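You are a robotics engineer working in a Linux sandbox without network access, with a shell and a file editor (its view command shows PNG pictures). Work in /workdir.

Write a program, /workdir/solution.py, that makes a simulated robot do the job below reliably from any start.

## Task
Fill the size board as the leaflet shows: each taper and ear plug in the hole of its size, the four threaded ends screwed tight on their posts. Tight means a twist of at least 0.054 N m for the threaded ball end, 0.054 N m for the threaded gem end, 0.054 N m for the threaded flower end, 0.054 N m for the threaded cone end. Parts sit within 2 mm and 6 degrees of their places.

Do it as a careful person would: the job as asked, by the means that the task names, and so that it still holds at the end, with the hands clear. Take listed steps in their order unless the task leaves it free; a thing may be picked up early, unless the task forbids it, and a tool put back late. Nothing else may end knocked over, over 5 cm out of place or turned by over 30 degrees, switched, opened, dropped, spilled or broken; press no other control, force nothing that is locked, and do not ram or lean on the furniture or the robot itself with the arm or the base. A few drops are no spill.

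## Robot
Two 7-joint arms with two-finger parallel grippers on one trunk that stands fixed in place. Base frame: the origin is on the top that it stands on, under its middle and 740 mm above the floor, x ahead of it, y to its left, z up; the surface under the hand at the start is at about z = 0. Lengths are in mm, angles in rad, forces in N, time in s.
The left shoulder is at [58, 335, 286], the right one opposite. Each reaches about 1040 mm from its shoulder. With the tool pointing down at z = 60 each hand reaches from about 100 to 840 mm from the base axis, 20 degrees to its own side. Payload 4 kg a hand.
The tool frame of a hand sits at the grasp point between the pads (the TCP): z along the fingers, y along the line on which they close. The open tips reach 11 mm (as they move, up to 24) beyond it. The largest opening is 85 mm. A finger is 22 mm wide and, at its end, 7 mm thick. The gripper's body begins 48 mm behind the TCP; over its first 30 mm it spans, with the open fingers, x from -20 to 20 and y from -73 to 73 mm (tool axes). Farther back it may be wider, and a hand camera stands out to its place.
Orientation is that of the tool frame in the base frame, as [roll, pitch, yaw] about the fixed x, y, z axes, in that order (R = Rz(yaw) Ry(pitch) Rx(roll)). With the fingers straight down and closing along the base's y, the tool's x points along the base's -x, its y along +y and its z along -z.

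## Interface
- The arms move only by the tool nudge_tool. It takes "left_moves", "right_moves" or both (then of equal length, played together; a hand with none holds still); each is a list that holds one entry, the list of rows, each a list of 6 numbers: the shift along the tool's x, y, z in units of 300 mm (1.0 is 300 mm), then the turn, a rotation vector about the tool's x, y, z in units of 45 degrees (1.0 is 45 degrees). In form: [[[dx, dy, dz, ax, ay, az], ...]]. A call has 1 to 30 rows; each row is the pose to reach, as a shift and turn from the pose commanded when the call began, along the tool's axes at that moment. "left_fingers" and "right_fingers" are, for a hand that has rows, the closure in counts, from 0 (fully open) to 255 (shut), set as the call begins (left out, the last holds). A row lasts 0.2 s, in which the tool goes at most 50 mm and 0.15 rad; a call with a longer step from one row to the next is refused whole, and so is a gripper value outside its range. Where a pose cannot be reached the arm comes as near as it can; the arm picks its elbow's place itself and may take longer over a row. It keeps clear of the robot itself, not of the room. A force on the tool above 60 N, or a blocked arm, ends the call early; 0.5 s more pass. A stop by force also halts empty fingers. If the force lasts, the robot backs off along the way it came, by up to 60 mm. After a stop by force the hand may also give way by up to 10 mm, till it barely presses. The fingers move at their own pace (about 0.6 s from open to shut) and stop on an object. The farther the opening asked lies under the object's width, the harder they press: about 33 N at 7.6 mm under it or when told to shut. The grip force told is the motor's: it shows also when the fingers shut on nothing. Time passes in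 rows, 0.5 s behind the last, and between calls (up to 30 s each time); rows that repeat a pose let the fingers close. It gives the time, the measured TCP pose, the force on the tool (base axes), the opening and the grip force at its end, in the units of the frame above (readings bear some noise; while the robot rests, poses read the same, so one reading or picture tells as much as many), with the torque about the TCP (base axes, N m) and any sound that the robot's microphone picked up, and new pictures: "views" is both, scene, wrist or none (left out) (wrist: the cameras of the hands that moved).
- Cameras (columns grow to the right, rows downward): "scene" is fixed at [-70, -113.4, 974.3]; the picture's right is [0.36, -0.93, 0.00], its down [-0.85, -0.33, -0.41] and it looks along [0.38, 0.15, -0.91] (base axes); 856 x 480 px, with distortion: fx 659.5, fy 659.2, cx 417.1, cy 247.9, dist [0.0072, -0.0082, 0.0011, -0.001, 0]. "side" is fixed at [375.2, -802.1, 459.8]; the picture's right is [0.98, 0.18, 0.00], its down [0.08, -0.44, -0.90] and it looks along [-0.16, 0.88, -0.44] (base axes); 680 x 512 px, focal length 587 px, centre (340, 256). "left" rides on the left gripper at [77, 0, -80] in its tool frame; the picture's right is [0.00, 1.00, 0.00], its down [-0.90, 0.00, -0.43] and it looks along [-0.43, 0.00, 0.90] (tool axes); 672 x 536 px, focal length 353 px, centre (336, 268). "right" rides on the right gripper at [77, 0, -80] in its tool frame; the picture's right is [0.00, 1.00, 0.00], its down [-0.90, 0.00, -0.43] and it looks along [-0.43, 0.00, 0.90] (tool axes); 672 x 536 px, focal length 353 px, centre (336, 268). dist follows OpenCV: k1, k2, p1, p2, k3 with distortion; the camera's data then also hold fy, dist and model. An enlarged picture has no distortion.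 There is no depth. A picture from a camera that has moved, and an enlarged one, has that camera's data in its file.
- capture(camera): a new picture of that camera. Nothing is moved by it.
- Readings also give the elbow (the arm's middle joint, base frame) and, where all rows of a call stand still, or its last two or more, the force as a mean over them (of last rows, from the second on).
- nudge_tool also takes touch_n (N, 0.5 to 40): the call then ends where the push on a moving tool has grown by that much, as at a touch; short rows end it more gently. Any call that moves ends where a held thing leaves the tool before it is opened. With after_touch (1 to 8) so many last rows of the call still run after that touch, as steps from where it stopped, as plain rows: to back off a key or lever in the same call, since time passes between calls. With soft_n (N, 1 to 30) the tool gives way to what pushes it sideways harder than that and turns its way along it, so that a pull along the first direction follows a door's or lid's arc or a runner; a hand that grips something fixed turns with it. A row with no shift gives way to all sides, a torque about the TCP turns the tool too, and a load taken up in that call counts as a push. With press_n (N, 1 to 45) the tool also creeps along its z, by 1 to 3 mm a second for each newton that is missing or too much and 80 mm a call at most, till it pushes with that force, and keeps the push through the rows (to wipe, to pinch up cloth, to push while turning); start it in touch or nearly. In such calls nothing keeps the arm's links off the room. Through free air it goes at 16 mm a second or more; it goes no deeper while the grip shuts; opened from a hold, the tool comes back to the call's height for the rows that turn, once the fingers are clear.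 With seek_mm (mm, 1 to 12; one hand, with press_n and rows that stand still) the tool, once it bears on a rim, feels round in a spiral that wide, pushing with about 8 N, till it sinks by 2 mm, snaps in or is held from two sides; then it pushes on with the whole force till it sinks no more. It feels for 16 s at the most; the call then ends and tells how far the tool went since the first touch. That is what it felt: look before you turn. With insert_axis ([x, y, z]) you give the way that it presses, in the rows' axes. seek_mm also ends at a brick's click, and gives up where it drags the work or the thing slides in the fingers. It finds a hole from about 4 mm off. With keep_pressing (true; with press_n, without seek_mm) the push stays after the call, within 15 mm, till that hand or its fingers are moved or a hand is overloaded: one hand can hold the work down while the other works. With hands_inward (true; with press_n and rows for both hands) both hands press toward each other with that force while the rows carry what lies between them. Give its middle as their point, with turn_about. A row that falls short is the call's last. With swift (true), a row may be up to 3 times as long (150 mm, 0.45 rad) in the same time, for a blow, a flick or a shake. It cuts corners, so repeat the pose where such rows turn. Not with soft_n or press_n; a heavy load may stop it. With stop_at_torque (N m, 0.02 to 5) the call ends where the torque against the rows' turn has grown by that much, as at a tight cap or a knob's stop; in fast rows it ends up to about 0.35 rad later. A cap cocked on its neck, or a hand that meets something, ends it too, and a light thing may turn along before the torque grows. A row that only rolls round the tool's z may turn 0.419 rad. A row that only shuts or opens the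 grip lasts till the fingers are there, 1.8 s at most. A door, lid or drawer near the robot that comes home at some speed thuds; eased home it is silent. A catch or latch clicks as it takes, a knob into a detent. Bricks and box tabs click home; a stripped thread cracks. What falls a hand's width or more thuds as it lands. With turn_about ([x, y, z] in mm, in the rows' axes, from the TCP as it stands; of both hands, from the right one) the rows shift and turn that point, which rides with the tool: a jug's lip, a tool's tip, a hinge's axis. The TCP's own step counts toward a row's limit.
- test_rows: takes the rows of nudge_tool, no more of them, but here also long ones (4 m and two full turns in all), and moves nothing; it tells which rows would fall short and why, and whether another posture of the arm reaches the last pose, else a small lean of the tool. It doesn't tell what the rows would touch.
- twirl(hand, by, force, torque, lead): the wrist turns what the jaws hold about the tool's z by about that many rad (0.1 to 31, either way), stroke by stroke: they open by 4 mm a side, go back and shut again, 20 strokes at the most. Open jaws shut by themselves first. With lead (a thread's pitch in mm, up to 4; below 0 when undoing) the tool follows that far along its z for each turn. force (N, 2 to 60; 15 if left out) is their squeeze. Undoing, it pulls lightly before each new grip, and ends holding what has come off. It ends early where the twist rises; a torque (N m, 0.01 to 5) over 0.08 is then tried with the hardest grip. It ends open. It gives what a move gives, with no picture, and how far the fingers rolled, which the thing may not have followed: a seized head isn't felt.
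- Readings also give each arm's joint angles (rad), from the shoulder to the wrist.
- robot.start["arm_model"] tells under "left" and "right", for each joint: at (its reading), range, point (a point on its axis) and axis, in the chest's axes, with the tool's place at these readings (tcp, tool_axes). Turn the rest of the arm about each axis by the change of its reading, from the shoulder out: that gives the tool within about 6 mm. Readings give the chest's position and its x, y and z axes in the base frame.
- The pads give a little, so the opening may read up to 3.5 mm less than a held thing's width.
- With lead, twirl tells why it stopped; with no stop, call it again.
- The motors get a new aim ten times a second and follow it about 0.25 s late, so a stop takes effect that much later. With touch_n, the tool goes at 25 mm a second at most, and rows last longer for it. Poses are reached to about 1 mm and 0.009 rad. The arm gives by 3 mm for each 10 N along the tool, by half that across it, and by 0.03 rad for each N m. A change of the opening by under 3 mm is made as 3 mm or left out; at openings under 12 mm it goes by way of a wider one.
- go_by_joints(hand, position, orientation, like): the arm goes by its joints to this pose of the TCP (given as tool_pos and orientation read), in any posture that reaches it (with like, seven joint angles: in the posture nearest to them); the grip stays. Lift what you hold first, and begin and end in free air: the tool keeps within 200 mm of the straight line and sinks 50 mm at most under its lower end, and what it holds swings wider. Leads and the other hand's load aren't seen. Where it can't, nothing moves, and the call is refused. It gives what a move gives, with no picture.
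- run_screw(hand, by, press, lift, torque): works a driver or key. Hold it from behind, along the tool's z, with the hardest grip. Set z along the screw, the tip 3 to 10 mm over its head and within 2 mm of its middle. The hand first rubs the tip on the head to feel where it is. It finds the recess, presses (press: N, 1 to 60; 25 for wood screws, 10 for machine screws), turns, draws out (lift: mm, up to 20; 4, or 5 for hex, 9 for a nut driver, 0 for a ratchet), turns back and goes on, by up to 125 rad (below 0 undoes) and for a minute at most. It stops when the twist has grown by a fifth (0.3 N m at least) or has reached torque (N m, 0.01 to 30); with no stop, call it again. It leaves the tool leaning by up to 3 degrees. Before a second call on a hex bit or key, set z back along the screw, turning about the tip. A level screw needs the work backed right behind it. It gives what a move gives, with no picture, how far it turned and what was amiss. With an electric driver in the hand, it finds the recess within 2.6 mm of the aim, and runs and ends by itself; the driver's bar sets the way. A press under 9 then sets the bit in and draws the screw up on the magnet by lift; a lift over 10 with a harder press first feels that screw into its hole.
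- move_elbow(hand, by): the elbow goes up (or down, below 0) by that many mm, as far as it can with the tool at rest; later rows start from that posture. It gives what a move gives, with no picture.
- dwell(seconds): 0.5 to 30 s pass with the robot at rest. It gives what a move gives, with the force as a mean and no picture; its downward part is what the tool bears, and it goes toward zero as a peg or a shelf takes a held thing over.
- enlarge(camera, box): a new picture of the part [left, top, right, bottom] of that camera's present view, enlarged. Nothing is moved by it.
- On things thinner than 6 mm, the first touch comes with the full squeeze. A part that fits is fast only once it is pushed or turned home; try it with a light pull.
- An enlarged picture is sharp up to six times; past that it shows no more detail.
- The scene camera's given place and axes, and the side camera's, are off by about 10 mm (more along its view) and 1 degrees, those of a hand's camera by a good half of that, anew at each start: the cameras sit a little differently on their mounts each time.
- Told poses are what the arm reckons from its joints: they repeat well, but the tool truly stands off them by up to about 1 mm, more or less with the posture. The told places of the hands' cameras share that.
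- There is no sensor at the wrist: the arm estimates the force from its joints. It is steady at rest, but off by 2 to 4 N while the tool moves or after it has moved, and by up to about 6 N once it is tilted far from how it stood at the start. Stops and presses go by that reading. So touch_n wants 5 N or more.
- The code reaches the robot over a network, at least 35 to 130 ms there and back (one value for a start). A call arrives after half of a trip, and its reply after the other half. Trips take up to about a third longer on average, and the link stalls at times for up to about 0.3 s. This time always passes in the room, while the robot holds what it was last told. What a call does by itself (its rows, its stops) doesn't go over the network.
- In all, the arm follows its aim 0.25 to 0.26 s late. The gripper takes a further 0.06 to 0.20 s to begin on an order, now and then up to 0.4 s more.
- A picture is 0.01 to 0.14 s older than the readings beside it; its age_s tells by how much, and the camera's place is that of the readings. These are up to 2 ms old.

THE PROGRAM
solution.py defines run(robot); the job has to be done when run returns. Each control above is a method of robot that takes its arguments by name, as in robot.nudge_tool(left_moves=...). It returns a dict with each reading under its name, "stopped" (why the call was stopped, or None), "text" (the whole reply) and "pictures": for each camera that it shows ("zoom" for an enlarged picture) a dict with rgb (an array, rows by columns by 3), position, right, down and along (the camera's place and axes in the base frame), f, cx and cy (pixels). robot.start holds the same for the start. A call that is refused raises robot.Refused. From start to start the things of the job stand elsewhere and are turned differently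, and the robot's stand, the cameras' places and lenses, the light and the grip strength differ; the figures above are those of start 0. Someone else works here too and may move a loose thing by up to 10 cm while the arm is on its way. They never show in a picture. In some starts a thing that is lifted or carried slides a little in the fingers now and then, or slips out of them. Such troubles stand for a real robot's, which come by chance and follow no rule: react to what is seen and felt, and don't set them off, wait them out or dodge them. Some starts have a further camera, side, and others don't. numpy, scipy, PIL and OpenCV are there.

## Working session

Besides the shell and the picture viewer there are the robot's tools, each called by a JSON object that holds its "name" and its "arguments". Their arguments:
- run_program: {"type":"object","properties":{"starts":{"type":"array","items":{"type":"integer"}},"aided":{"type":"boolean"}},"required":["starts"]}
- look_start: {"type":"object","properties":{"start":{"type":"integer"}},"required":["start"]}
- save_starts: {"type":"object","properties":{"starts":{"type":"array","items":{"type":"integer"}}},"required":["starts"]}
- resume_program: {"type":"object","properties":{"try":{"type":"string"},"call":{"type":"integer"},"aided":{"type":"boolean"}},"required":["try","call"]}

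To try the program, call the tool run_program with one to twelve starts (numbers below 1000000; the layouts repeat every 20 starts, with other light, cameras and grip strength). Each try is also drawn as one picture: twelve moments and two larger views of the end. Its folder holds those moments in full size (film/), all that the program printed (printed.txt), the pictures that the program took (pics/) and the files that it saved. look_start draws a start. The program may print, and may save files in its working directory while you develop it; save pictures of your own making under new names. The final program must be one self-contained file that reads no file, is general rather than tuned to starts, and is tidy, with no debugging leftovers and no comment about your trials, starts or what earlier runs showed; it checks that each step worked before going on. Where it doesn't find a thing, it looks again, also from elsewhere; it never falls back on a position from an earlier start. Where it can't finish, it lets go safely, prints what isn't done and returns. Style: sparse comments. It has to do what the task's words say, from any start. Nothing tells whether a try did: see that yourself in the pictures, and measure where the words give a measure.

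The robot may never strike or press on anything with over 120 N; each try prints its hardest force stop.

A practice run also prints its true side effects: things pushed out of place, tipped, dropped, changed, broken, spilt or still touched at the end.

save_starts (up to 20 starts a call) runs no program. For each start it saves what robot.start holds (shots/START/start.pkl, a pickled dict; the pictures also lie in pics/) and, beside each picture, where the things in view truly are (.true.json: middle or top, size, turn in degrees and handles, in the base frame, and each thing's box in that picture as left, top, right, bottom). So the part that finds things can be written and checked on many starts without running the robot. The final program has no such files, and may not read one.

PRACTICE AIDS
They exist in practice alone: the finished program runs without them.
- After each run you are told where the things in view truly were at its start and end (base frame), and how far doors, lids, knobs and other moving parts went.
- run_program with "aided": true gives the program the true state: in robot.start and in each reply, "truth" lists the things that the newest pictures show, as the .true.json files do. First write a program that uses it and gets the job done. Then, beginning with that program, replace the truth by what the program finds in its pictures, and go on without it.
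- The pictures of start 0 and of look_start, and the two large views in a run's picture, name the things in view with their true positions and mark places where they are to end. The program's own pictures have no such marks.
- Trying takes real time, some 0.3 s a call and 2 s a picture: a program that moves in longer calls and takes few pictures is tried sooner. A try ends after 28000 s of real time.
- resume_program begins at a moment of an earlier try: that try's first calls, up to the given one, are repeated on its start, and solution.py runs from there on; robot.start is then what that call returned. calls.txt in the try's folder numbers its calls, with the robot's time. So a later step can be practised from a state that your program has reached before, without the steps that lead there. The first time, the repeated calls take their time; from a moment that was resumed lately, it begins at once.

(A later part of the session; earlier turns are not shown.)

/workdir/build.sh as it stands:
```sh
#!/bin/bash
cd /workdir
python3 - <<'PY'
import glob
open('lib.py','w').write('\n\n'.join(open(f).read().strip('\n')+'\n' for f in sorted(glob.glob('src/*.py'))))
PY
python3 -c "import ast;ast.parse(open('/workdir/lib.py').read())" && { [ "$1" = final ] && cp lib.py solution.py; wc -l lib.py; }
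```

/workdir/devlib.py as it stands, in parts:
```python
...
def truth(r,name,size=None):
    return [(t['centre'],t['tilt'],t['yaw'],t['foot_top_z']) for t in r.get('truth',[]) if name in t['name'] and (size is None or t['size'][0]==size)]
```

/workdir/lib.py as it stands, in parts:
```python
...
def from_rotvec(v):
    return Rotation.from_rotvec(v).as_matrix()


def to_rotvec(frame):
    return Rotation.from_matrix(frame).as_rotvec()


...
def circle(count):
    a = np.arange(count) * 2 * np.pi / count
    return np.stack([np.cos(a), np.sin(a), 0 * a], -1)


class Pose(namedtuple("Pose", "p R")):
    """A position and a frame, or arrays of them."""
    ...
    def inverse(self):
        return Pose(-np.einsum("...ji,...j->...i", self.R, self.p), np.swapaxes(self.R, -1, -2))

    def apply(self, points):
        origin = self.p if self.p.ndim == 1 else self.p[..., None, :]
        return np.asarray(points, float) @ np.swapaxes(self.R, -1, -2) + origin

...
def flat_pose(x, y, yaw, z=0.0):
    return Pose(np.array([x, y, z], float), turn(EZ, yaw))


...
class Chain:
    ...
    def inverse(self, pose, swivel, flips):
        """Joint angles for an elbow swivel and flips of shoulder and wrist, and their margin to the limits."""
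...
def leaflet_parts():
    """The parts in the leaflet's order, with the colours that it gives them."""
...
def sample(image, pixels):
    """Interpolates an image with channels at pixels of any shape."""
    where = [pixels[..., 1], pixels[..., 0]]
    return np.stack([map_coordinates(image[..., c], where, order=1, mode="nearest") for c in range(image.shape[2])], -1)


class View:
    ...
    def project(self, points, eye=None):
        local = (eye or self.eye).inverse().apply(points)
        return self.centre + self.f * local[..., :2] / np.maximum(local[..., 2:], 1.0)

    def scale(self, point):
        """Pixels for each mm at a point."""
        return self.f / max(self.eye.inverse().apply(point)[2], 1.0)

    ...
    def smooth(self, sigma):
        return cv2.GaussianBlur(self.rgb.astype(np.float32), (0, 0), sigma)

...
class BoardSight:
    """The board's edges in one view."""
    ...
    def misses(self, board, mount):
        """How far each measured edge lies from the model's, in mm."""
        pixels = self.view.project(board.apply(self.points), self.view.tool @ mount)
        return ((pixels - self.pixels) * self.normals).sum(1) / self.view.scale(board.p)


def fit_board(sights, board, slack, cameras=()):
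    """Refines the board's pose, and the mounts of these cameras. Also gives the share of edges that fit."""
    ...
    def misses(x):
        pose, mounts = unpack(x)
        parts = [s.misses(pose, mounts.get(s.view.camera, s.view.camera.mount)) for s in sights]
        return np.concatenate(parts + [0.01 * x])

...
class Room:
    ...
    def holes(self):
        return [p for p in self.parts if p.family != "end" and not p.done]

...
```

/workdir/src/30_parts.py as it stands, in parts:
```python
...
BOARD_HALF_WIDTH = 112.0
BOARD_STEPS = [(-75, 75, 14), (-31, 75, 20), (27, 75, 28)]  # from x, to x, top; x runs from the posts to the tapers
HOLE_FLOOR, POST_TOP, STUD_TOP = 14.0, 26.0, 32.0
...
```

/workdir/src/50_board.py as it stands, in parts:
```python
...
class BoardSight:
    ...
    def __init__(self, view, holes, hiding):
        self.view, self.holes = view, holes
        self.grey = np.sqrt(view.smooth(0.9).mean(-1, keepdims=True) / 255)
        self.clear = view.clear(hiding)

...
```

```bash
cd /workdir; cat > data.py <<'E'
import sys,pickle,glob,time; sys.path.insert(0,'/workdir')
from lib import *
np.set_printoptions(precision=2,suppress=True,linewidth=170)
DIRS={int(d.split('start')[1]):d for d in glob.glob('/workdir/runs/010_start*')+glob.glob('/workdir/runs/011_start*')}
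def load(s):
    D=pickle.load(open(DIRS[s]+'/data.pkl','rb'))
    for k in ('first','cal','survey','close'):
        for v in D[k]: v.rgb=cv2.imdecode(v.rgb,1)
    D['room'].parts=leaflet_parts()
    return D
def sh(p): return None if p is None else (p.p[:2].round(1).tolist(),round(float(np.degrees(np.arctan2(p.R[1,0],p.R[0,0]))),1))
def name_of(t):
    if 'stretch' in t['name']: return '%d mm taper'%t['size'][0]
    if 'plug' in t['name']: return '%d mm ear plug'%(t['size'][0]-2)
    return t['name']
def sheet(ims,cols,out='/workdir/tmp/m.png'):
    h=max(i.shape[0] for i in ims); w=max(i.shape[1] for i in ims); rows=-(-len(ims)//cols)
    M=np.zeros((rows*h,cols*w,3),np.uint8)
    for k,i in enumerate(ims): M[k//cols*h:k//cols*h+i.shape[0],k%cols*w:k%cols*w+i.shape[1]]=i
    cv2.imwrite(out,M[...,::-1])
E
cat > tmp/t.py <<'E'
import sys; sys.path.insert(0,'/workdir')
from data import *
for s in (14,4,0,6):
    D=load(s); room=D['room']; S=[BoardSight(v,room.holes(),[]) for v in D['cal']]
    cams=[D['cal'][0].camera,D['cal'][-1].camera]
    b,q=fit_board(S,room.board,5,cams); print(s,sh(b),q,[np.r_[(c.told.inverse()@c.mount).p,np.degrees(to_rotvec((c.told.inverse()@c.mount).R))] for c in cams])
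    for si in S:
        m=si.misses(b,si.view.camera.mount); P=si.points
        g={'tap':P[:,2]==28,'plug':(P[:,2]==20)&(P[:,0]>-20),'front':P[:,0]==-75,'step':P[:,0]==-31,'y+':P[:,1]==112,'y-':P[:,1]==-112}
        def f(t):
            pp=si.view.project(b.apply(P+t)); return ((pp-si.pixels)*si.normals).sum(1)/si.view.scale(b.p)
        h=g['tap']|g['plug']
        t=least_squares(lambda t:f(t)[h]-t[3]*0 if 0 else f(t[:3])[h]-t[3],np.zeros(4),loss='soft_l1',f_scale=.3).x
        print('  ',si.count,len(P),t,{k:(round(float(np.median(m[v])),2),round(float(np.std(m[v])),2)) for k,v in g.items() if v.sum()>3})
    if s==14:
        ims=[]
        for si in S[:6]:
            im=si.view.rgb.copy()
            for p in np.rint(si.pixels).astype(int): im[np.clip(p[1],0,535),np.clip(p[0],0,671)]=(255,0,0)
            ims.append(im)
        sheet(ims,3)
E
python3 tmp/t.py
```

```text
14 ([304.8, -30.6], -0.6) 0.562890625 [array([-2.25,  1.3 , -6.56,  0.11,  0.15,  0.1 ]), array([ 3.8 , -0.29,  7.04, -0.55,  0.23,  0.45])]
   512 512 [-0.2   0.57  0.85  0.96] {'tap': (1.16, 0.75), 'plug': (0.73, 0.51), 'front': (0.09, 0.41), 'step': (0.05, 0.55), 'y+': (0.11, 0.2), 'y-': (0.06, 0.16)}
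   512 512 [0.63 0.74 1.25 0.4 ] {'tap': (0.55, 1.26), 'plug': (0.61, 0.98), 'front': (1.5, 0.62), 'step': (-1.78, 0.51), 'y+': (-0.2, 0.13), 'y-': (0.26, 0.07)}
   512 512 [0.84 0.36 1.46 0.46] {'tap': (0.53, 1.38), 'plug': (0.49, 0.95), 'front': (1.09, 0.66), 'step': (-1.37, 0.78), 'y+': (-0.03, 0.08), 'y-': (0.13, 0.1)}
   512 512 [0.73 1.28 0.63 0.4 ] {'tap': (0.66, 1.49), 'plug': (0.37, 0.96), 'front': (0.56, 0.39), 'step': (-0.85, 0.56), 'y+': (-0.34, 0.11), 'y-': (0.52, 0.09)}
   512 512 [0.38 1.03 0.95 0.41] {'tap': (0.52, 0.97), 'plug': (0.36, 0.68), 'front': (0.68, 0.45), 'step': (-1.2, 0.44), 'y+': (-0.96, 0.3), 'y-': (0.05, 0.03)}
   512 512 [-0.56 -0.2   0.09  1.08] {'tap': (1.28, 0.43), 'plug': (1.04, 0.58), 'front': (-0.08, 0.12), 'step': (0.54, 0.1), 'y+': (1.09, 0.1), 'y-': (0.19, 0.08)}
   512 512 [-0.4  -0.49  0.2   0.41] {'tap': (0.59, 0.37), 'plug': (0.5, 0.46), 'front': (-0.24, 0.06), 'step': (-0.85, 0.46), 'y+': (0.98, 0.04), 'y-': (-0.15, 0.04)}
   512 512 [-0.37 -0.14 -0.15  0.4 ] {'tap': (0.53, 0.37), 'plug': (0.52, 0.39), 'front': (-0.16, 0.06), 'step': (0.19, 0.22), 'y+': (0.59, 0.01), 'y-': (-0.45, 0.04)}
   512 512 [-0.46 -0.2   0.03  0.45] {'tap': (0.63, 0.46), 'plug': (0.53, 0.47), 'front': (0.08, 0.22), 'step': (0.15, 0.12), 'y+': (1.09, 0.03), 'y-': (-0.23, 0.03)}
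   512 512 [-0.49 -0.23  0.74  0.48] {'tap': (0.7, 0.54), 'plug': (0.51, 0.55), 'front': (-0.1, 0.12), 'step': (0.0, 0.07), 'y+': (0.13, 0.74), 'y-': (-0.06, 0.03)}
4 ([304.9, -79.7], 0.1) 0.5741355733541708 [array([-3.31, -4.56, 10.59, -0.2 , -0.03,  0.09]), array([ 5.66,  3.58,  2.18, -0.21, -0.3 ,  0.88])]
   512 512 [-0.16 -0.22  0.46  0.94] {'tap': (1.1, 0.23), 'plug': (0.75, 0.34), 'front': (-0.02, 0.09), 'step': (-0.08, 0.1), 'y+': (0.39, 0.09), 'y-': (0.07, 0.09)}
   512 512 [-0.05  0.29  1.06  0.36] {'tap': (0.45, 0.64), 'plug': (0.41, 0.44), 'front': (0.62, 0.08), 'step': (-1.04, 0.04), 'y+': (-0.01, 0.1), 'y-': (0.89, 0.06)}
   512 512 [ 0.06 -0.43  1.28  0.44] {'tap': (0.43, 0.47), 'plug': (0.47, 0.39), 'front': (0.58, 0.1), 'step': (-0.77, 0.12), 'y+': (-0.2, 0.02), 'y-': (-0.01, 0.07)}
   512 512 [0.52 0.07 0.55 0.42] {'tap': (0.55, 0.42), 'plug': (0.3, 0.26), 'front': (0.32, 0.08), 'step': (-0.61, 0.11), 'y+': (-0.09, 0.05), 'y-': (0.2, 0.04)}
   512 512 [0.16 0.49 0.95 0.43] {'tap': (0.5, 0.46), 'plug': (0.3, 0.31), 'front': (0.44, 0.23), 'step': (-0.95, 0.16), 'y+': (-1.32, 0.3), 'y-': (0.02, 0.02)}
   512 512 [-0.61 -0.49  0.6   1.13] {'tap': (1.29, 0.63), 'plug': (1.12, 0.74), 'front': (-0.15, 0.23), 'step': (0.79, 0.14), 'y+': (0.71, 0.1), 'y-': (0.22, 0.08)}
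   511 511 [-1.18 -0.25  0.64  0.52] {'tap': (0.59, 0.51), 'plug': (0.65, 0.67), 'front': (-1.18, 0.16), 'step': (-0.53, 0.43), 'y+': (0.19, 0.07), 'y-': (-0.07, 0.06)}
   512 512 [-1.08 -0.62  0.68  0.45] {'tap': (0.52, 0.74), 'plug': (0.56, 0.9), 'front': (-1.07, 0.43), 'step': (1.08, 0.29), 'y+': (0.66, 0.06), 'y-': (-0.84, 0.07)}
   512 512 [-0.7  -0.47  1.04  0.46] {'tap': (0.69, 1.03), 'plug': (0.7, 0.93), 'front': (-0.55, 0.17), 'step': (0.91, 0.13), 'y+': (0.34, 0.04), 'y-': (-0.05, 0.09)}
   512 512 [-0.56 -0.18  0.71  0.55] {'tap': (0.72, 0.56), 'plug': (0.57, 0.58), 'front': (-0.68, 0.05), 'step': (0.34, 0.14), 'y+': (-1.16, 0.36), 'y-': (0.37, 0.05)}
0 ([255.5, 19.7], 0.4) 0.7669921875 [array([-0.82, -0.89, -2.24,  0.36,  0.13, -0.15]), array([-3.83, -0.53,  3.25, -0.29,  0.59, -0.51])]
   512 512 [-0.52 -0.14  0.29  0.96] {'tap': (1.19, 0.45), 'plug': (0.88, 0.5), 'front': (-0.12, 0.09), 'step': (0.27, 0.11), 'y+': (0.36, 0.15), 'y-': (0.17, 0.11)}
   512 512 [-0.38 -0.08  0.89  0.37] {'tap': (0.3, 0.3), 'plug': (0.33, 0.27), 'front': (-0.09, 0.06), 'step': (-1.01, 0.05), 'y+': (0.26, 0.05), 'y-': (-0.13, 0.04)}
   512 512 [-0.08 -0.32  0.89  0.38] {'tap': (0.28, 0.29), 'plug': (0.34, 0.27), 'front': (0.27, 0.07), 'step': (-0.53, 0.19), 'y+': (0.69, 0.03), 'y-': (-0.5, 0.04)}
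   512 512 [-0.03 -0.24  0.91  0.43] {'tap': (0.43, 0.45), 'plug': (0.4, 0.41), 'front': (0.05, 0.14), 'step': (-0.18, 0.07), 'y+': (0.22, 0.05), 'y-': (-0.04, 0.07)}
   512 512 [0.16 0.2  1.02 0.43] {'tap': (0.5, 0.47), 'plug': (0.34, 0.28), 'front': (0.21, 0.15), 'step': (-0.89, 0.18), 'y+': (-0.71, 0.21), 'y-': (0.08, 0.04)}
   512 512 [-0.39 -0.07  0.67  0.97] {'tap': (1.13, 0.37), 'plug': (0.91, 0.45), 'front': (-0.16, 0.1), 'step': (0.23, 0.11), 'y+': (0.12, 0.16), 'y-': (0.13, 0.14)}
   512 512 [-0.58  0.1   0.88  0.37] {'tap': (0.33, 0.25), 'plug': (0.31, 0.26), 'front': (-0.25, 0.11), 'step': (-0.93, 0.08), 'y+': (-0.03, 0.06), 'y-': (0.36, 0.05)}
   512 512 [-0.27 -0.16  1.05  0.39] {'tap': (0.37, 0.35), 'plug': (0.4, 0.4), 'front': (-0.06, 0.05), 'step': (-0.31, 0.23), 'y+': (0.18, 0.01), 'y-': (-0.16, 0.05)}
   512 512 [-0.16  0.18  0.83  0.42] {'tap': (0.54, 0.48), 'plug': (0.47, 0.43), 'front': (-0.05, 0.06), 'step': (-0.03, 0.11), 'y+': (0.05, 0.05), 'y-': (0.18, 0.03)}
   512 512 [-0.31  0.35  0.89  0.42] {'tap': (0.44, 0.24), 'plug': (0.25, 0.29), 'front': (-0.16, 0.05), 'step': (-0.46, 0.08), 'y+': (-0.95, 0.22), 'y-': (0.36, 0.05)}
6 ([305.4, -130.0], 0.4) 0.7335945151811949 [array([ 0.42,  5.36, -4.12, -0.14, -0.09, -1.05]), array([-3.65,  1.33,  7.72, -0.37,  0.12,  0.04])]
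   512 512 [-0.53  0.21  0.59  0.78] {'tap': (0.95, 0.5), 'plug': (0.64, 0.52), 'front': (-0.31, 0.11), 'step': (0.13, 0.21), 'y+': (0.14, 0.13), 'y-': (0.25, 0.08)}
   504 504 [-0.6   0.19  1.04  0.35] {'tap': (0.36, 0.29), 'plug': (0.25, 0.27), 'front': (-0.14, 0.07), 'step': (-0.92, 0.17), 'y+': (-0.17, 0.04), 'y-': (0.16, 0.04)}
   512 512 [-0.31 -0.13  1.17  0.39] {'tap': (0.35, 0.39), 'plug': (0.39, 0.37), 'front': (-0.12, 0.05), 'step': (-0.31, 0.27), 'y+': (0.22, 0.06), 'y-': (-0.25, 0.07)}
   507 507 [-0.09  0.18  0.77  0.36] {'tap': (0.39, 0.39), 'plug': (0.32, 0.33), 'front': (0.14, 0.05), 'step': (-0.36, 0.12), 'y+': (0.14, 0.04), 'y-': (0.2, 0.03)}
   512 512 [-0.48  0.4   1.05  0.4 ] {'tap': (0.44, 0.26), 'plug': (0.25, 0.42), 'front': (-0.49, 0.1), 'step': (-0.17, 0.06), 'y+': (-1.27, 0.23), 'y-': (0.28, 0.08)}
   512 512 [-0.26 -0.18  1.25  1.14] {'tap': (1.32, 0.34), 'plug': (1.08, 0.48), 'front': (-0.08, 0.22), 'step': (0.55, 0.09), 'y+': (0.21, 0.15), 'y-': (0.05, 0.13)}
   510 510 [-0.46 -0.08  1.29  0.53] {'tap': (0.53, 0.44), 'plug': (0.57, 0.34), 'front': (0.11, 0.13), 'step': (-0.83, 0.13), 'y+': (0.1, 0.05), 'y-': (-0.17, 0.06)}
   512 512 [-0.26 -0.25  1.26  0.55] {'tap': (0.53, 0.34), 'plug': (0.55, 0.36), 'front': (0.06, 0.15), 'step': (-0.14, 0.14), 'y+': (0.22, 0.02), 'y-': (-0.06, 0.07)}
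   512 512 [ 0.41 -0.25  1.07  0.57] {'tap': (0.67, 0.48), 'plug': (0.5, 0.33), 'front': (0.48, 0.1), 'step': (-0.34, 0.09), 'y+': (0.28, 0.04), 'y-': (-0.03, 0.04)}
   512 510 [-0.14  0.17  1.21  0.59] {'tap': (0.66, 0.48), 'plug': (0.56, 0.33), 'front': (-0.21, 0.15), 'step': (-0.29, 0.27), 'y+': (-1.38, 0.31), 'y-': (-0.01, 0.05)}
```

View /workdir/tmp/m.png

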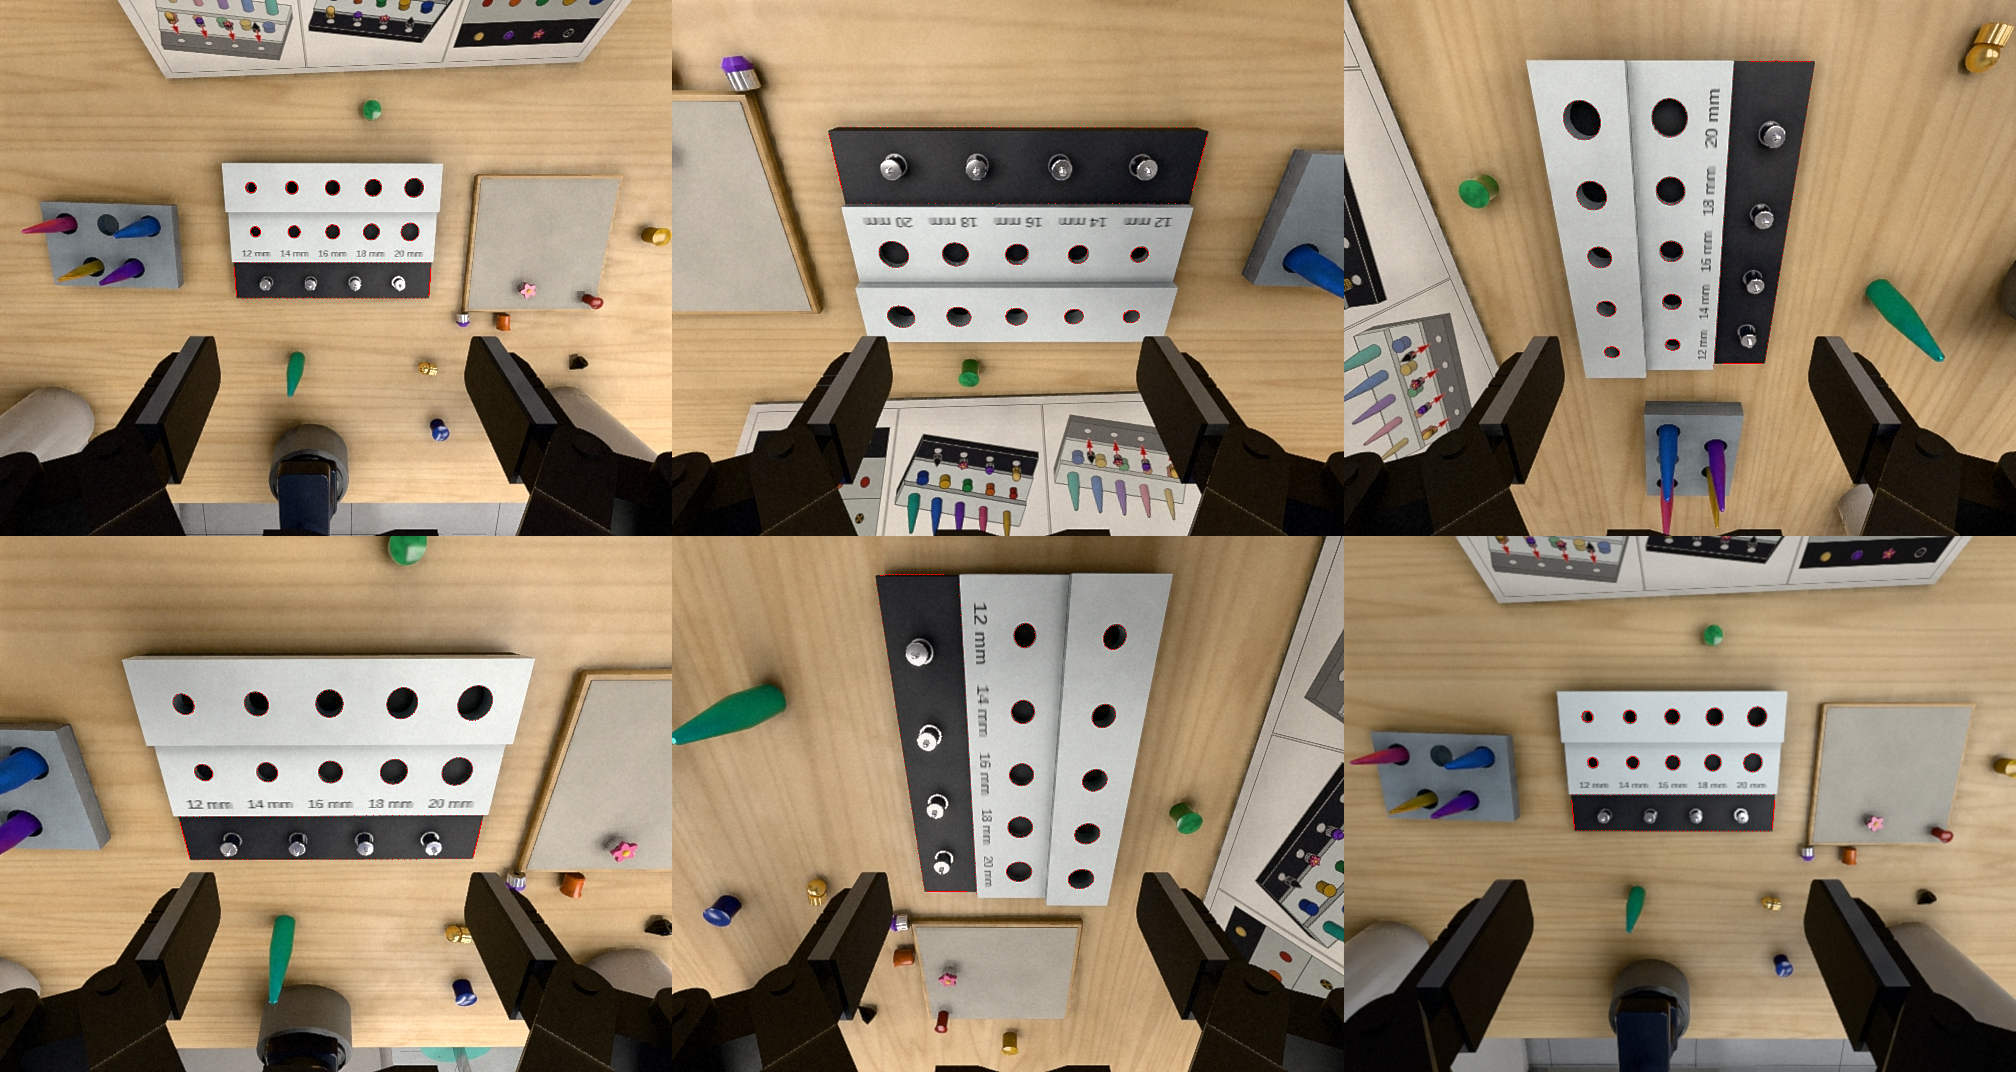

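```bash
cd /workdir; cat > tmp/t.py <<'E'
import sys; sys.path.insert(0,'/workdir')
from data import *
for gamma in (1.0,2.0):
  R=[]
  for s in DIRS:
    D=load(s); room=D['room']; S=[BoardSight(v,room.holes(),[]) for v in D['cal']]
    for si in S: si.grey=(si.view.smooth(0.7).mean(-1,keepdims=True)/255)**gamma
    cams=[D['cal'][0].camera,D['cal'][-1].camera]
    b,q=fit_board(S,room.board,5,cams)
    def f(x):
        B=b@flat_pose(x[0],x[1],x[2]/100); o=[]
        for si in S:
            k=cams.index(si.view.camera); m=si.view.camera.mount@Pose(x[3+6*k:6+6*k],from_rotvec(x[6+6*k:9+6*k]/300))
            P=si.points.copy(); tap=P[:,2]==28; pl=(P[:,2]==20)&(P[:,0]>-20)
            P[tap]+=[x[17],0,x[18]]; P[pl]+=[x[19],0,x[20]]; P[P[:,0]==-31,0]+=x[21]
            pp=si.view.project(B.apply(P),si.view.tool@m); pp=(pp-si.view.centre)*(1+x[15+k]/100)+si.view.centre
            o.append((((pp-si.pixels)*si.normals).sum(1)-x[22]-x[23]*(tap|pl))/si.view.scale(b.p))
        return np.concatenate(o+[x*0.01])
    r=least_squares(f,np.zeros(24),loss='cauchy',f_scale=0.4); R.append(np.r_[q,r.x[15:],np.median(np.abs(r.fun))])
    if gamma==1: print(s,R[-1])
  print(gamma,'q fL fR tapx tapz plx plz step bias hbias mad\n',np.mean(R,0),np.std(R,0))
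E
python3 tmp/t.py
```

```text
6 [ 0.86 -0.2  -0.15 -0.1   0.73 -0.14  0.53  0.78  0.17  0.2   0.17]
3 [ 0.77  0.13 -0.43 -0.09  0.16 -0.16  0.05  1.01  0.36  0.15  0.23]
8 [ 0.78 -0.06 -0.21 -0.09  0.48 -0.13  0.34  0.88  0.41  0.21  0.17]
7 [ 0.8  -0.46 -0.31 -0.12  0.74 -0.1   0.51  0.75  0.25  0.23  0.22]
13 [ 0.86 -0.46  0.12 -0.17  0.41 -0.2   0.26  0.92  0.27  0.09  0.17]
1 [ 0.87 -0.26  0.05 -0.08  0.46 -0.15  0.29  0.86  0.28  0.13  0.14]
14 [ 0.67 -0.36 -0.35 -0.18  0.54 -0.23  0.31  0.71  0.2   0.22  0.27]
5 [ 0.85 -0.1  -0.19 -0.08  0.37 -0.11  0.23  0.95  0.27  0.14  0.18]
4 [ 0.68  0.02 -0.6  -0.14  0.32 -0.28  0.21  0.96  0.34  0.13  0.26]
0 [ 0.89 -0.6  -0.2  -0.13  0.46 -0.15  0.26  0.94  0.19  0.08  0.15]
2 [ 0.78 -0.31 -0.33 -0.05  0.56 -0.08  0.38  0.91  0.33  0.17  0.22]
1.0 q fL fR tapx tapz plx plz step bias hbias mad
 [ 0.8  -0.24 -0.24 -0.11  0.48 -0.16  0.31  0.88  0.28  0.16  0.2 ] [0.07 0.21 0.19 0.04 0.16 0.05 0.13 0.09 0.07 0.05 0.04]
2.0 q fL fR tapx tapz plx plz step bias hbias mad
 [ 0.85 -0.11 -0.08 -0.05  0.33 -0.13  0.2   1.04  0.1  -0.08  0.18] [0.07 0.19 0.28 0.03 0.13 0.03 0.09 0.07 0.06 0.04 0.04]
```

```bash
cd /workdir; sed -i 's/(-31, 75, 20)/(-30, 75, 20)/' src/30_parts.py; sed -i 's/self.grey = np.sqrt(view.smooth(0.9).mean(-1, keepdims=True) \/ 255)/self.grey = cv2.GaussianBlur((view.rgb.mean(-1, dtype=np.float32) \/ 255) ** 2, (0, 0), 0.7)[..., None]/' src/50_board.py; ./build.sh
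cat >> data.py <<'E'
def recal(D):
    room=D['room']; S=[BoardSight(v,room.holes(),[]) for v in D['cal']]
    room.board,q=fit_board(S,room.board,5,[D['cal'][0].camera,D['cal'][-1].camera]); return D
_load=load
def load(s):
    import os
    f=f'/workdir/tmp/cal_{s}.pkl'; D=_load(s); cams=[D['cal'][0].camera,D['cal'][-1].camera]
    if not os.path.exists(f):
        recal(D); pickle.dump((D['room'].board,[c.mount for c in cams]),open(f,'wb'))
    D['room'].board,m=pickle.load(open(f,'rb'))
    for c,k in zip(cams,m): c.mount=k
    return D
def crop(v,c,mm=40,px=130):
    u=v.project(np.array(c,float)); k=px/(mm*v.scale(np.array(c,float)))
    return cv2.warpAffine(v.rgb,np.array([[k,0,px/2-k*u[0]],[0,k,px/2-k*u[1]]]),(px,px),flags=cv2.INTER_LINEAR),k,u
E
cat > tmp/t.py <<'E'
import sys; sys.path.insert(0,'/workdir')
from data import *
names=[p.name for p in leaflet_parts()]; ims=[]
for s in sorted(DIRS):
    D=load(s); V={name_of(v.truth):v for v in D['close']}
    for n in names:
        ims.append(crop(V[n],V[n].truth['centre'],75 if 'taper' in n else 42,132)[0])
sheet(ims,14)
E
python3 tmp/t.py
```

```text
960 lib.py
```

View /workdir/tmp/m.png

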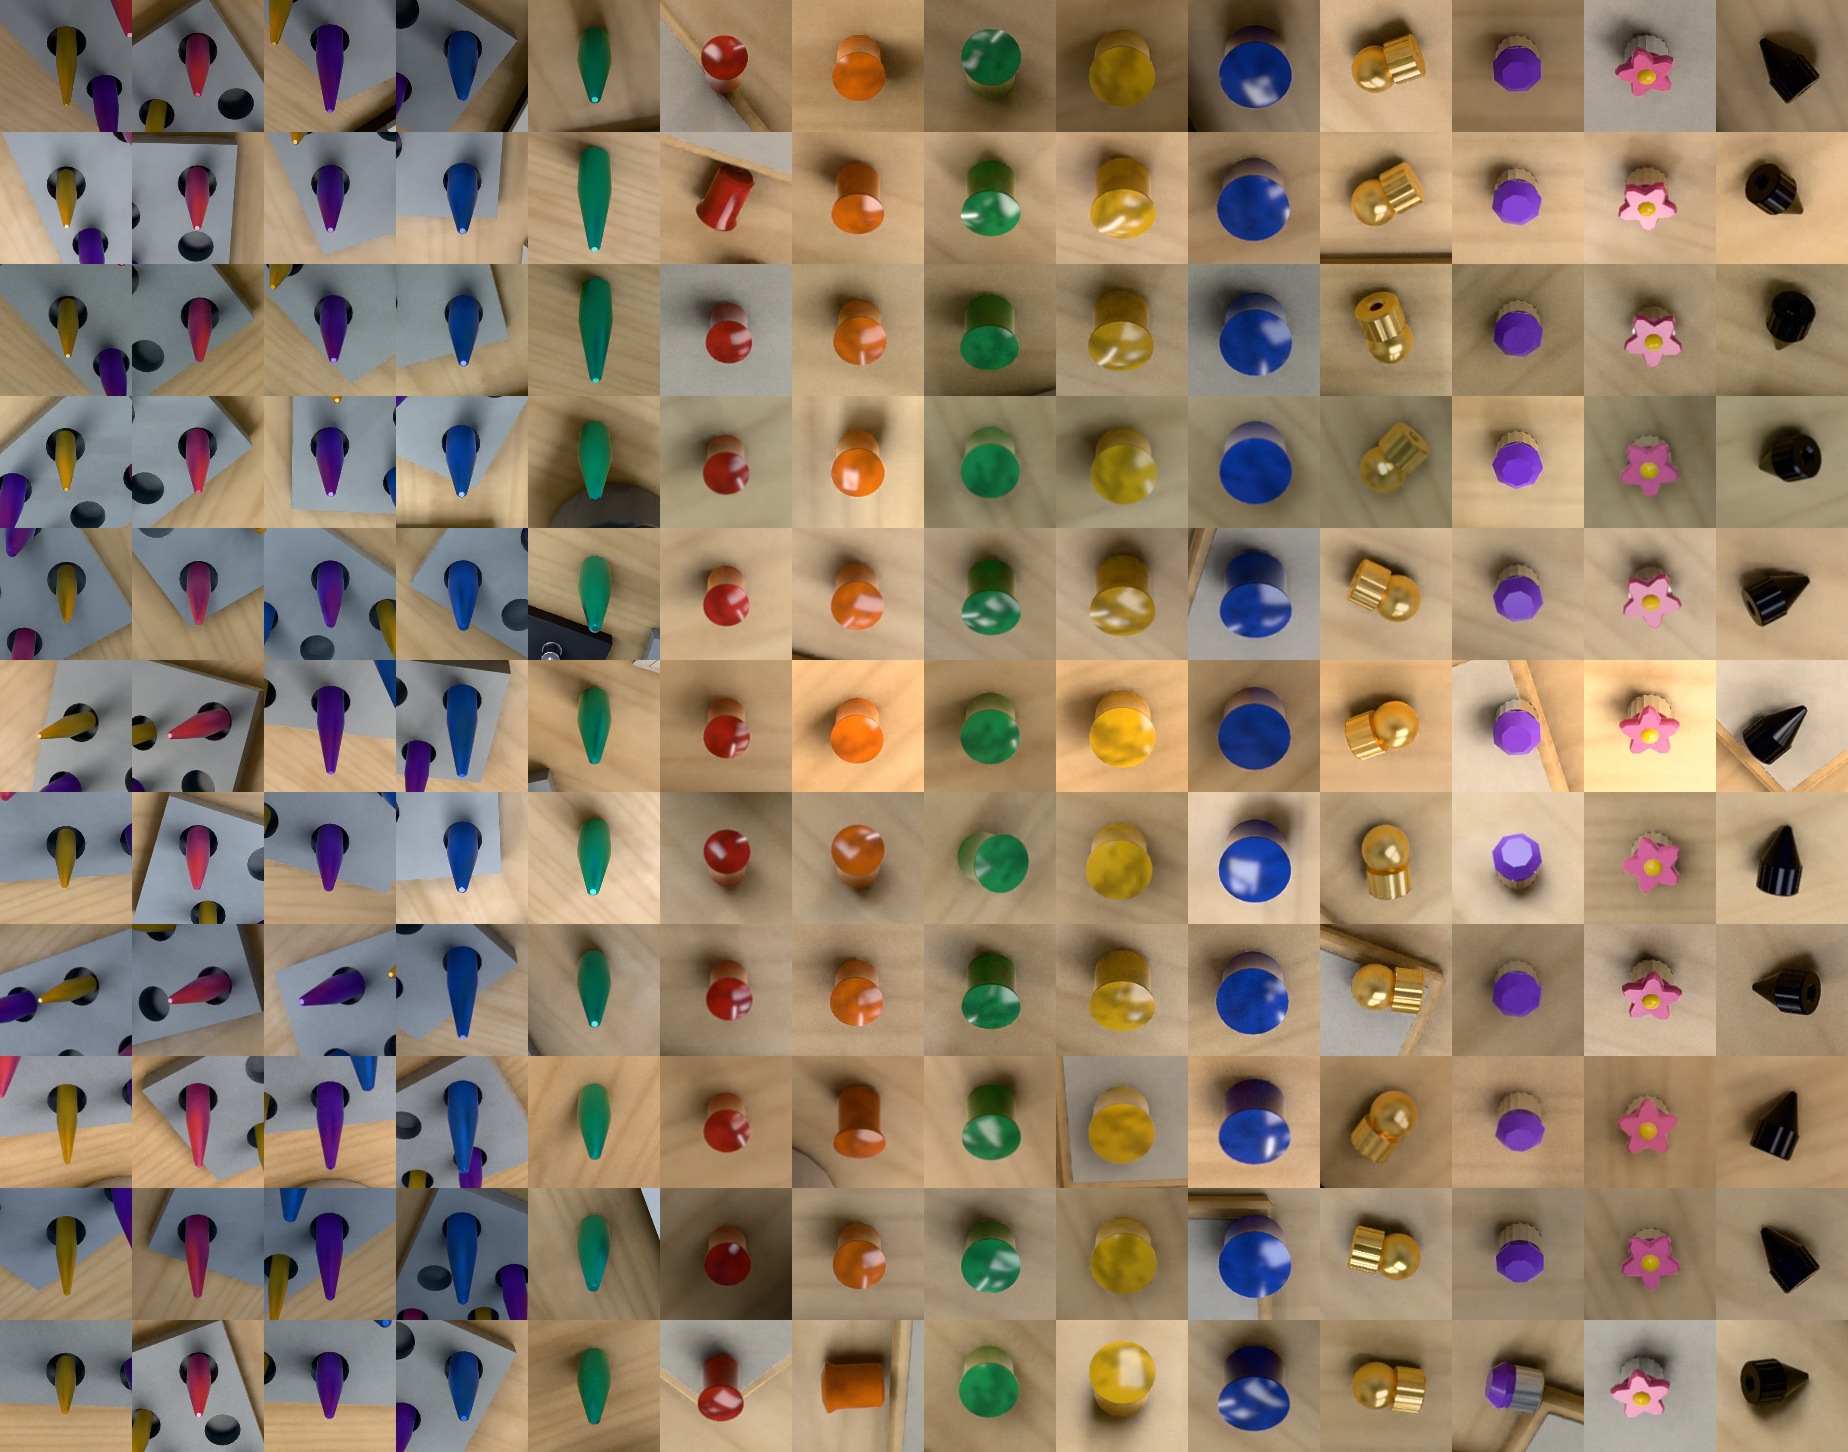

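```bash
cd /workdir
cat > tmp/t.py <<'E'
import sys; sys.path.insert(0,'/workdir')
from data import *
parts={p.name:p for p in leaflet_parts()}; St={n:[] for n in parts}; St['wood']=[]
for s in sorted(DIRS):
    D=load(s); b=D['room'].board
    for cam in (D['cal'][0].camera,D['cal'][-1].camera):
        w=[]
        for v in D['cal']:
            if v.camera is cam:
                P=b.apply([[x,y,z] for x,z in ((4,20),(51,28)) for y in (-63,-21,21,63)]); c=sample(v.smooth(1.5),v.project(P)); w+=list(c/c[:,1:2])
        cam.white=np.median(w,0); print(s,cam.white,np.log(cam.white[[0,2]])-cam.wood,end='')
    print()
    for v in D['close']:
        p=parts[name_of(v.truth)]; t=v.truth; c=np.array(t['centre'])
        hsv=cv2.cvtColor((v.smooth(1)/v.camera.white/255).astype(np.float32),cv2.COLOR_RGB2HSV)
        if t['tilt']<10:
            pose=Pose(c-p.middle,np.eye(3)); cl=p.clouds[1].copy(); cl[:,:2]*=0.75
            m=np.zeros(hsv.shape[:2],np.uint8); cv2.fillConvexPoly(m,cv2.convexHull(v.project(pose.apply(cl)).astype(np.int32)),1)
        else:
            m=np.zeros(hsv.shape[:2],np.uint8); cv2.circle(m,tuple(v.project(c).astype(int).tolist()),int(5*v.scale(c)),1,-1)
        px=hsv[m>0]; lev=np.median(hsv[...,2]); px[:,2]/=lev
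        if 'mm taper' in p.name and p.name[:2]=='14' or 'flower' in p.name or p.name=='12 mm ear plug': px[:,0]=(px[:,0]+180)%360-180
        St[p.name].append(np.percentile(px,[20,50,80],axis=0).T)
        if 'cone' in p.name: St['wood'].append(np.percentile(hsv.reshape(-1,3),[10,50,90],axis=0).T)
for n,a in St.items():
    a=np.array(a); print('%-20s'%n,'H',a[:,0,0].min().round(),a[:,0,1].min().round(),a[:,0,1].mean().round(),a[:,0,1].max().round(),a[:,0,2].max().round(),' S',np.r_[a[:,1,0].min(),a[:,1,1].min(),a[:,1,1].mean(),a[:,1,1].max(),a[:,1,2].max()],' V',np.r_[a[:,2,0].min(),a[:,2,1].mean(),a[:,2,1].max(),a[:,2,2].max()])
E
python3 tmp/t.py
```

```text
0 [0.98 1.   1.  ] [-0.22  0.34]0 [0.99 1.   0.99] [-0.2   0.31]
1 [0.98 1.   1.02] [-0.2  0.3]1 [0.99 1.   1.  ] [-0.2   0.29]
2 [0.95 1.   0.98] [-0.2   0.31]2 [0.95 1.   1.01] [-0.2  0.3]
3 [0.95 1.   1.01] [-0.2   0.31]3 [0.89 1.   1.06] [-0.21  0.31]
4 [0.93 1.   1.04] [-0.2  0.3]4 [0.96 1.   1.03] [-0.2   0.29]
5 [1.01 1.   0.97] [-0.2   0.31]5 [1.04 1.   0.94] [-0.19  0.28]
6 [0.96 1.   1.04] [-0.2   0.29]6 [0.95 1.   1.04] [-0.2  0.3]
7 [0.95 1.   1.06] [-0.21  0.31]7 [0.96 1.   1.04] [-0.2  0.3]
8 [1.01 1.   1.  ] [-0.19  0.3 ]8 [1.01 1.   0.97] [-0.19  0.29]
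13 [0.94 1.   1.07] [-0.21  0.3 ]13 [0.93 1.   1.07] [-0.21  0.3 ]
14 [0.99 1.   0.99] [-0.2   0.31]14 [0.95 1.   1.02] [-0.2  0.3]
12 mm taper          H 38.0 40.0 42.0 45.0 46.0  S [0.75 0.88 0.93 0.98 0.99]  V [0.65 0.85 0.99 1.1 ]
14 mm taper          H -32.0 -26.0 -13.0 -7.0 -5.0  S [0.67 0.71 0.75 0.79 0.81]  V [0.69 0.94 1.03 1.09]
16 mm taper          H 266.0 272.0 277.0 283.0 295.0  S [0.56 0.81 0.88 0.92 0.95]  V [0.49 0.63 0.73 0.83]
18 mm taper          H 212.0 214.0 215.0 216.0 218.0  S [0.82 0.9  0.93 0.96 0.97]  V [0.57 0.72 0.82 0.97]
20 mm taper          H 158.0 160.0 164.0 169.0 174.0  S [0.88 0.96 0.97 0.98 0.99]  V [0.53 0.6  0.7  0.73]
12 mm ear plug       H 2.0 3.0 6.0 8.0 9.0  S [0.33 0.63 0.87 0.94 0.96]  V [0.57 0.77 0.86 1.05]
14 mm ear plug       H 15.0 22.0 25.0 27.0 29.0  S [0.42 0.8  0.91 0.98 0.99]  V [0.66 0.94 1.   1.13]
16 mm ear plug       H 130.0 138.0 142.0 146.0 147.0  S [0.21 0.51 0.72 0.83 0.86]  V [0.5  0.61 0.65 0.84]
18 mm ear plug       H 35.0 38.0 42.0 44.0 44.0  S [0.36 0.56 0.83 0.96 0.98]  V [0.82 0.95 0.98 1.12]
20 mm ear plug       H 221.0 222.0 224.0 229.0 235.0  S [0.22 0.57 0.81 0.9  0.93]  V [0.61 0.72 0.77 0.9 ]
threaded ball end    H 35.0 37.0 38.0 39.0 40.0  S [0.45 0.58 0.66 0.71 0.89]  V [0.62 0.86 0.93 1.19]
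threaded gem end     H 26.0 267.0 269.0 270.0 279.0  S [0.05 0.26 0.63 0.77 0.79]  V [0.58 0.92 1.03 1.05]
threaded flower end  H -31.0 -27.0 -20.0 -16.0 27.0  S [0.28 0.32 0.46 0.6  0.7 ]  V [0.8  1.17 1.25 1.34]
threaded cone end    H 17.0 31.0 112.0 256.0 310.0  S [0.08 0.41 0.72 0.83 0.94]  V [0.02 0.08 0.14 0.33]
wood                 H 22.0 31.0 32.0 32.0 282.0  S [0.   0.33 0.37 0.39 0.56]  V [0.15 0.74 0.89 0.99]
```

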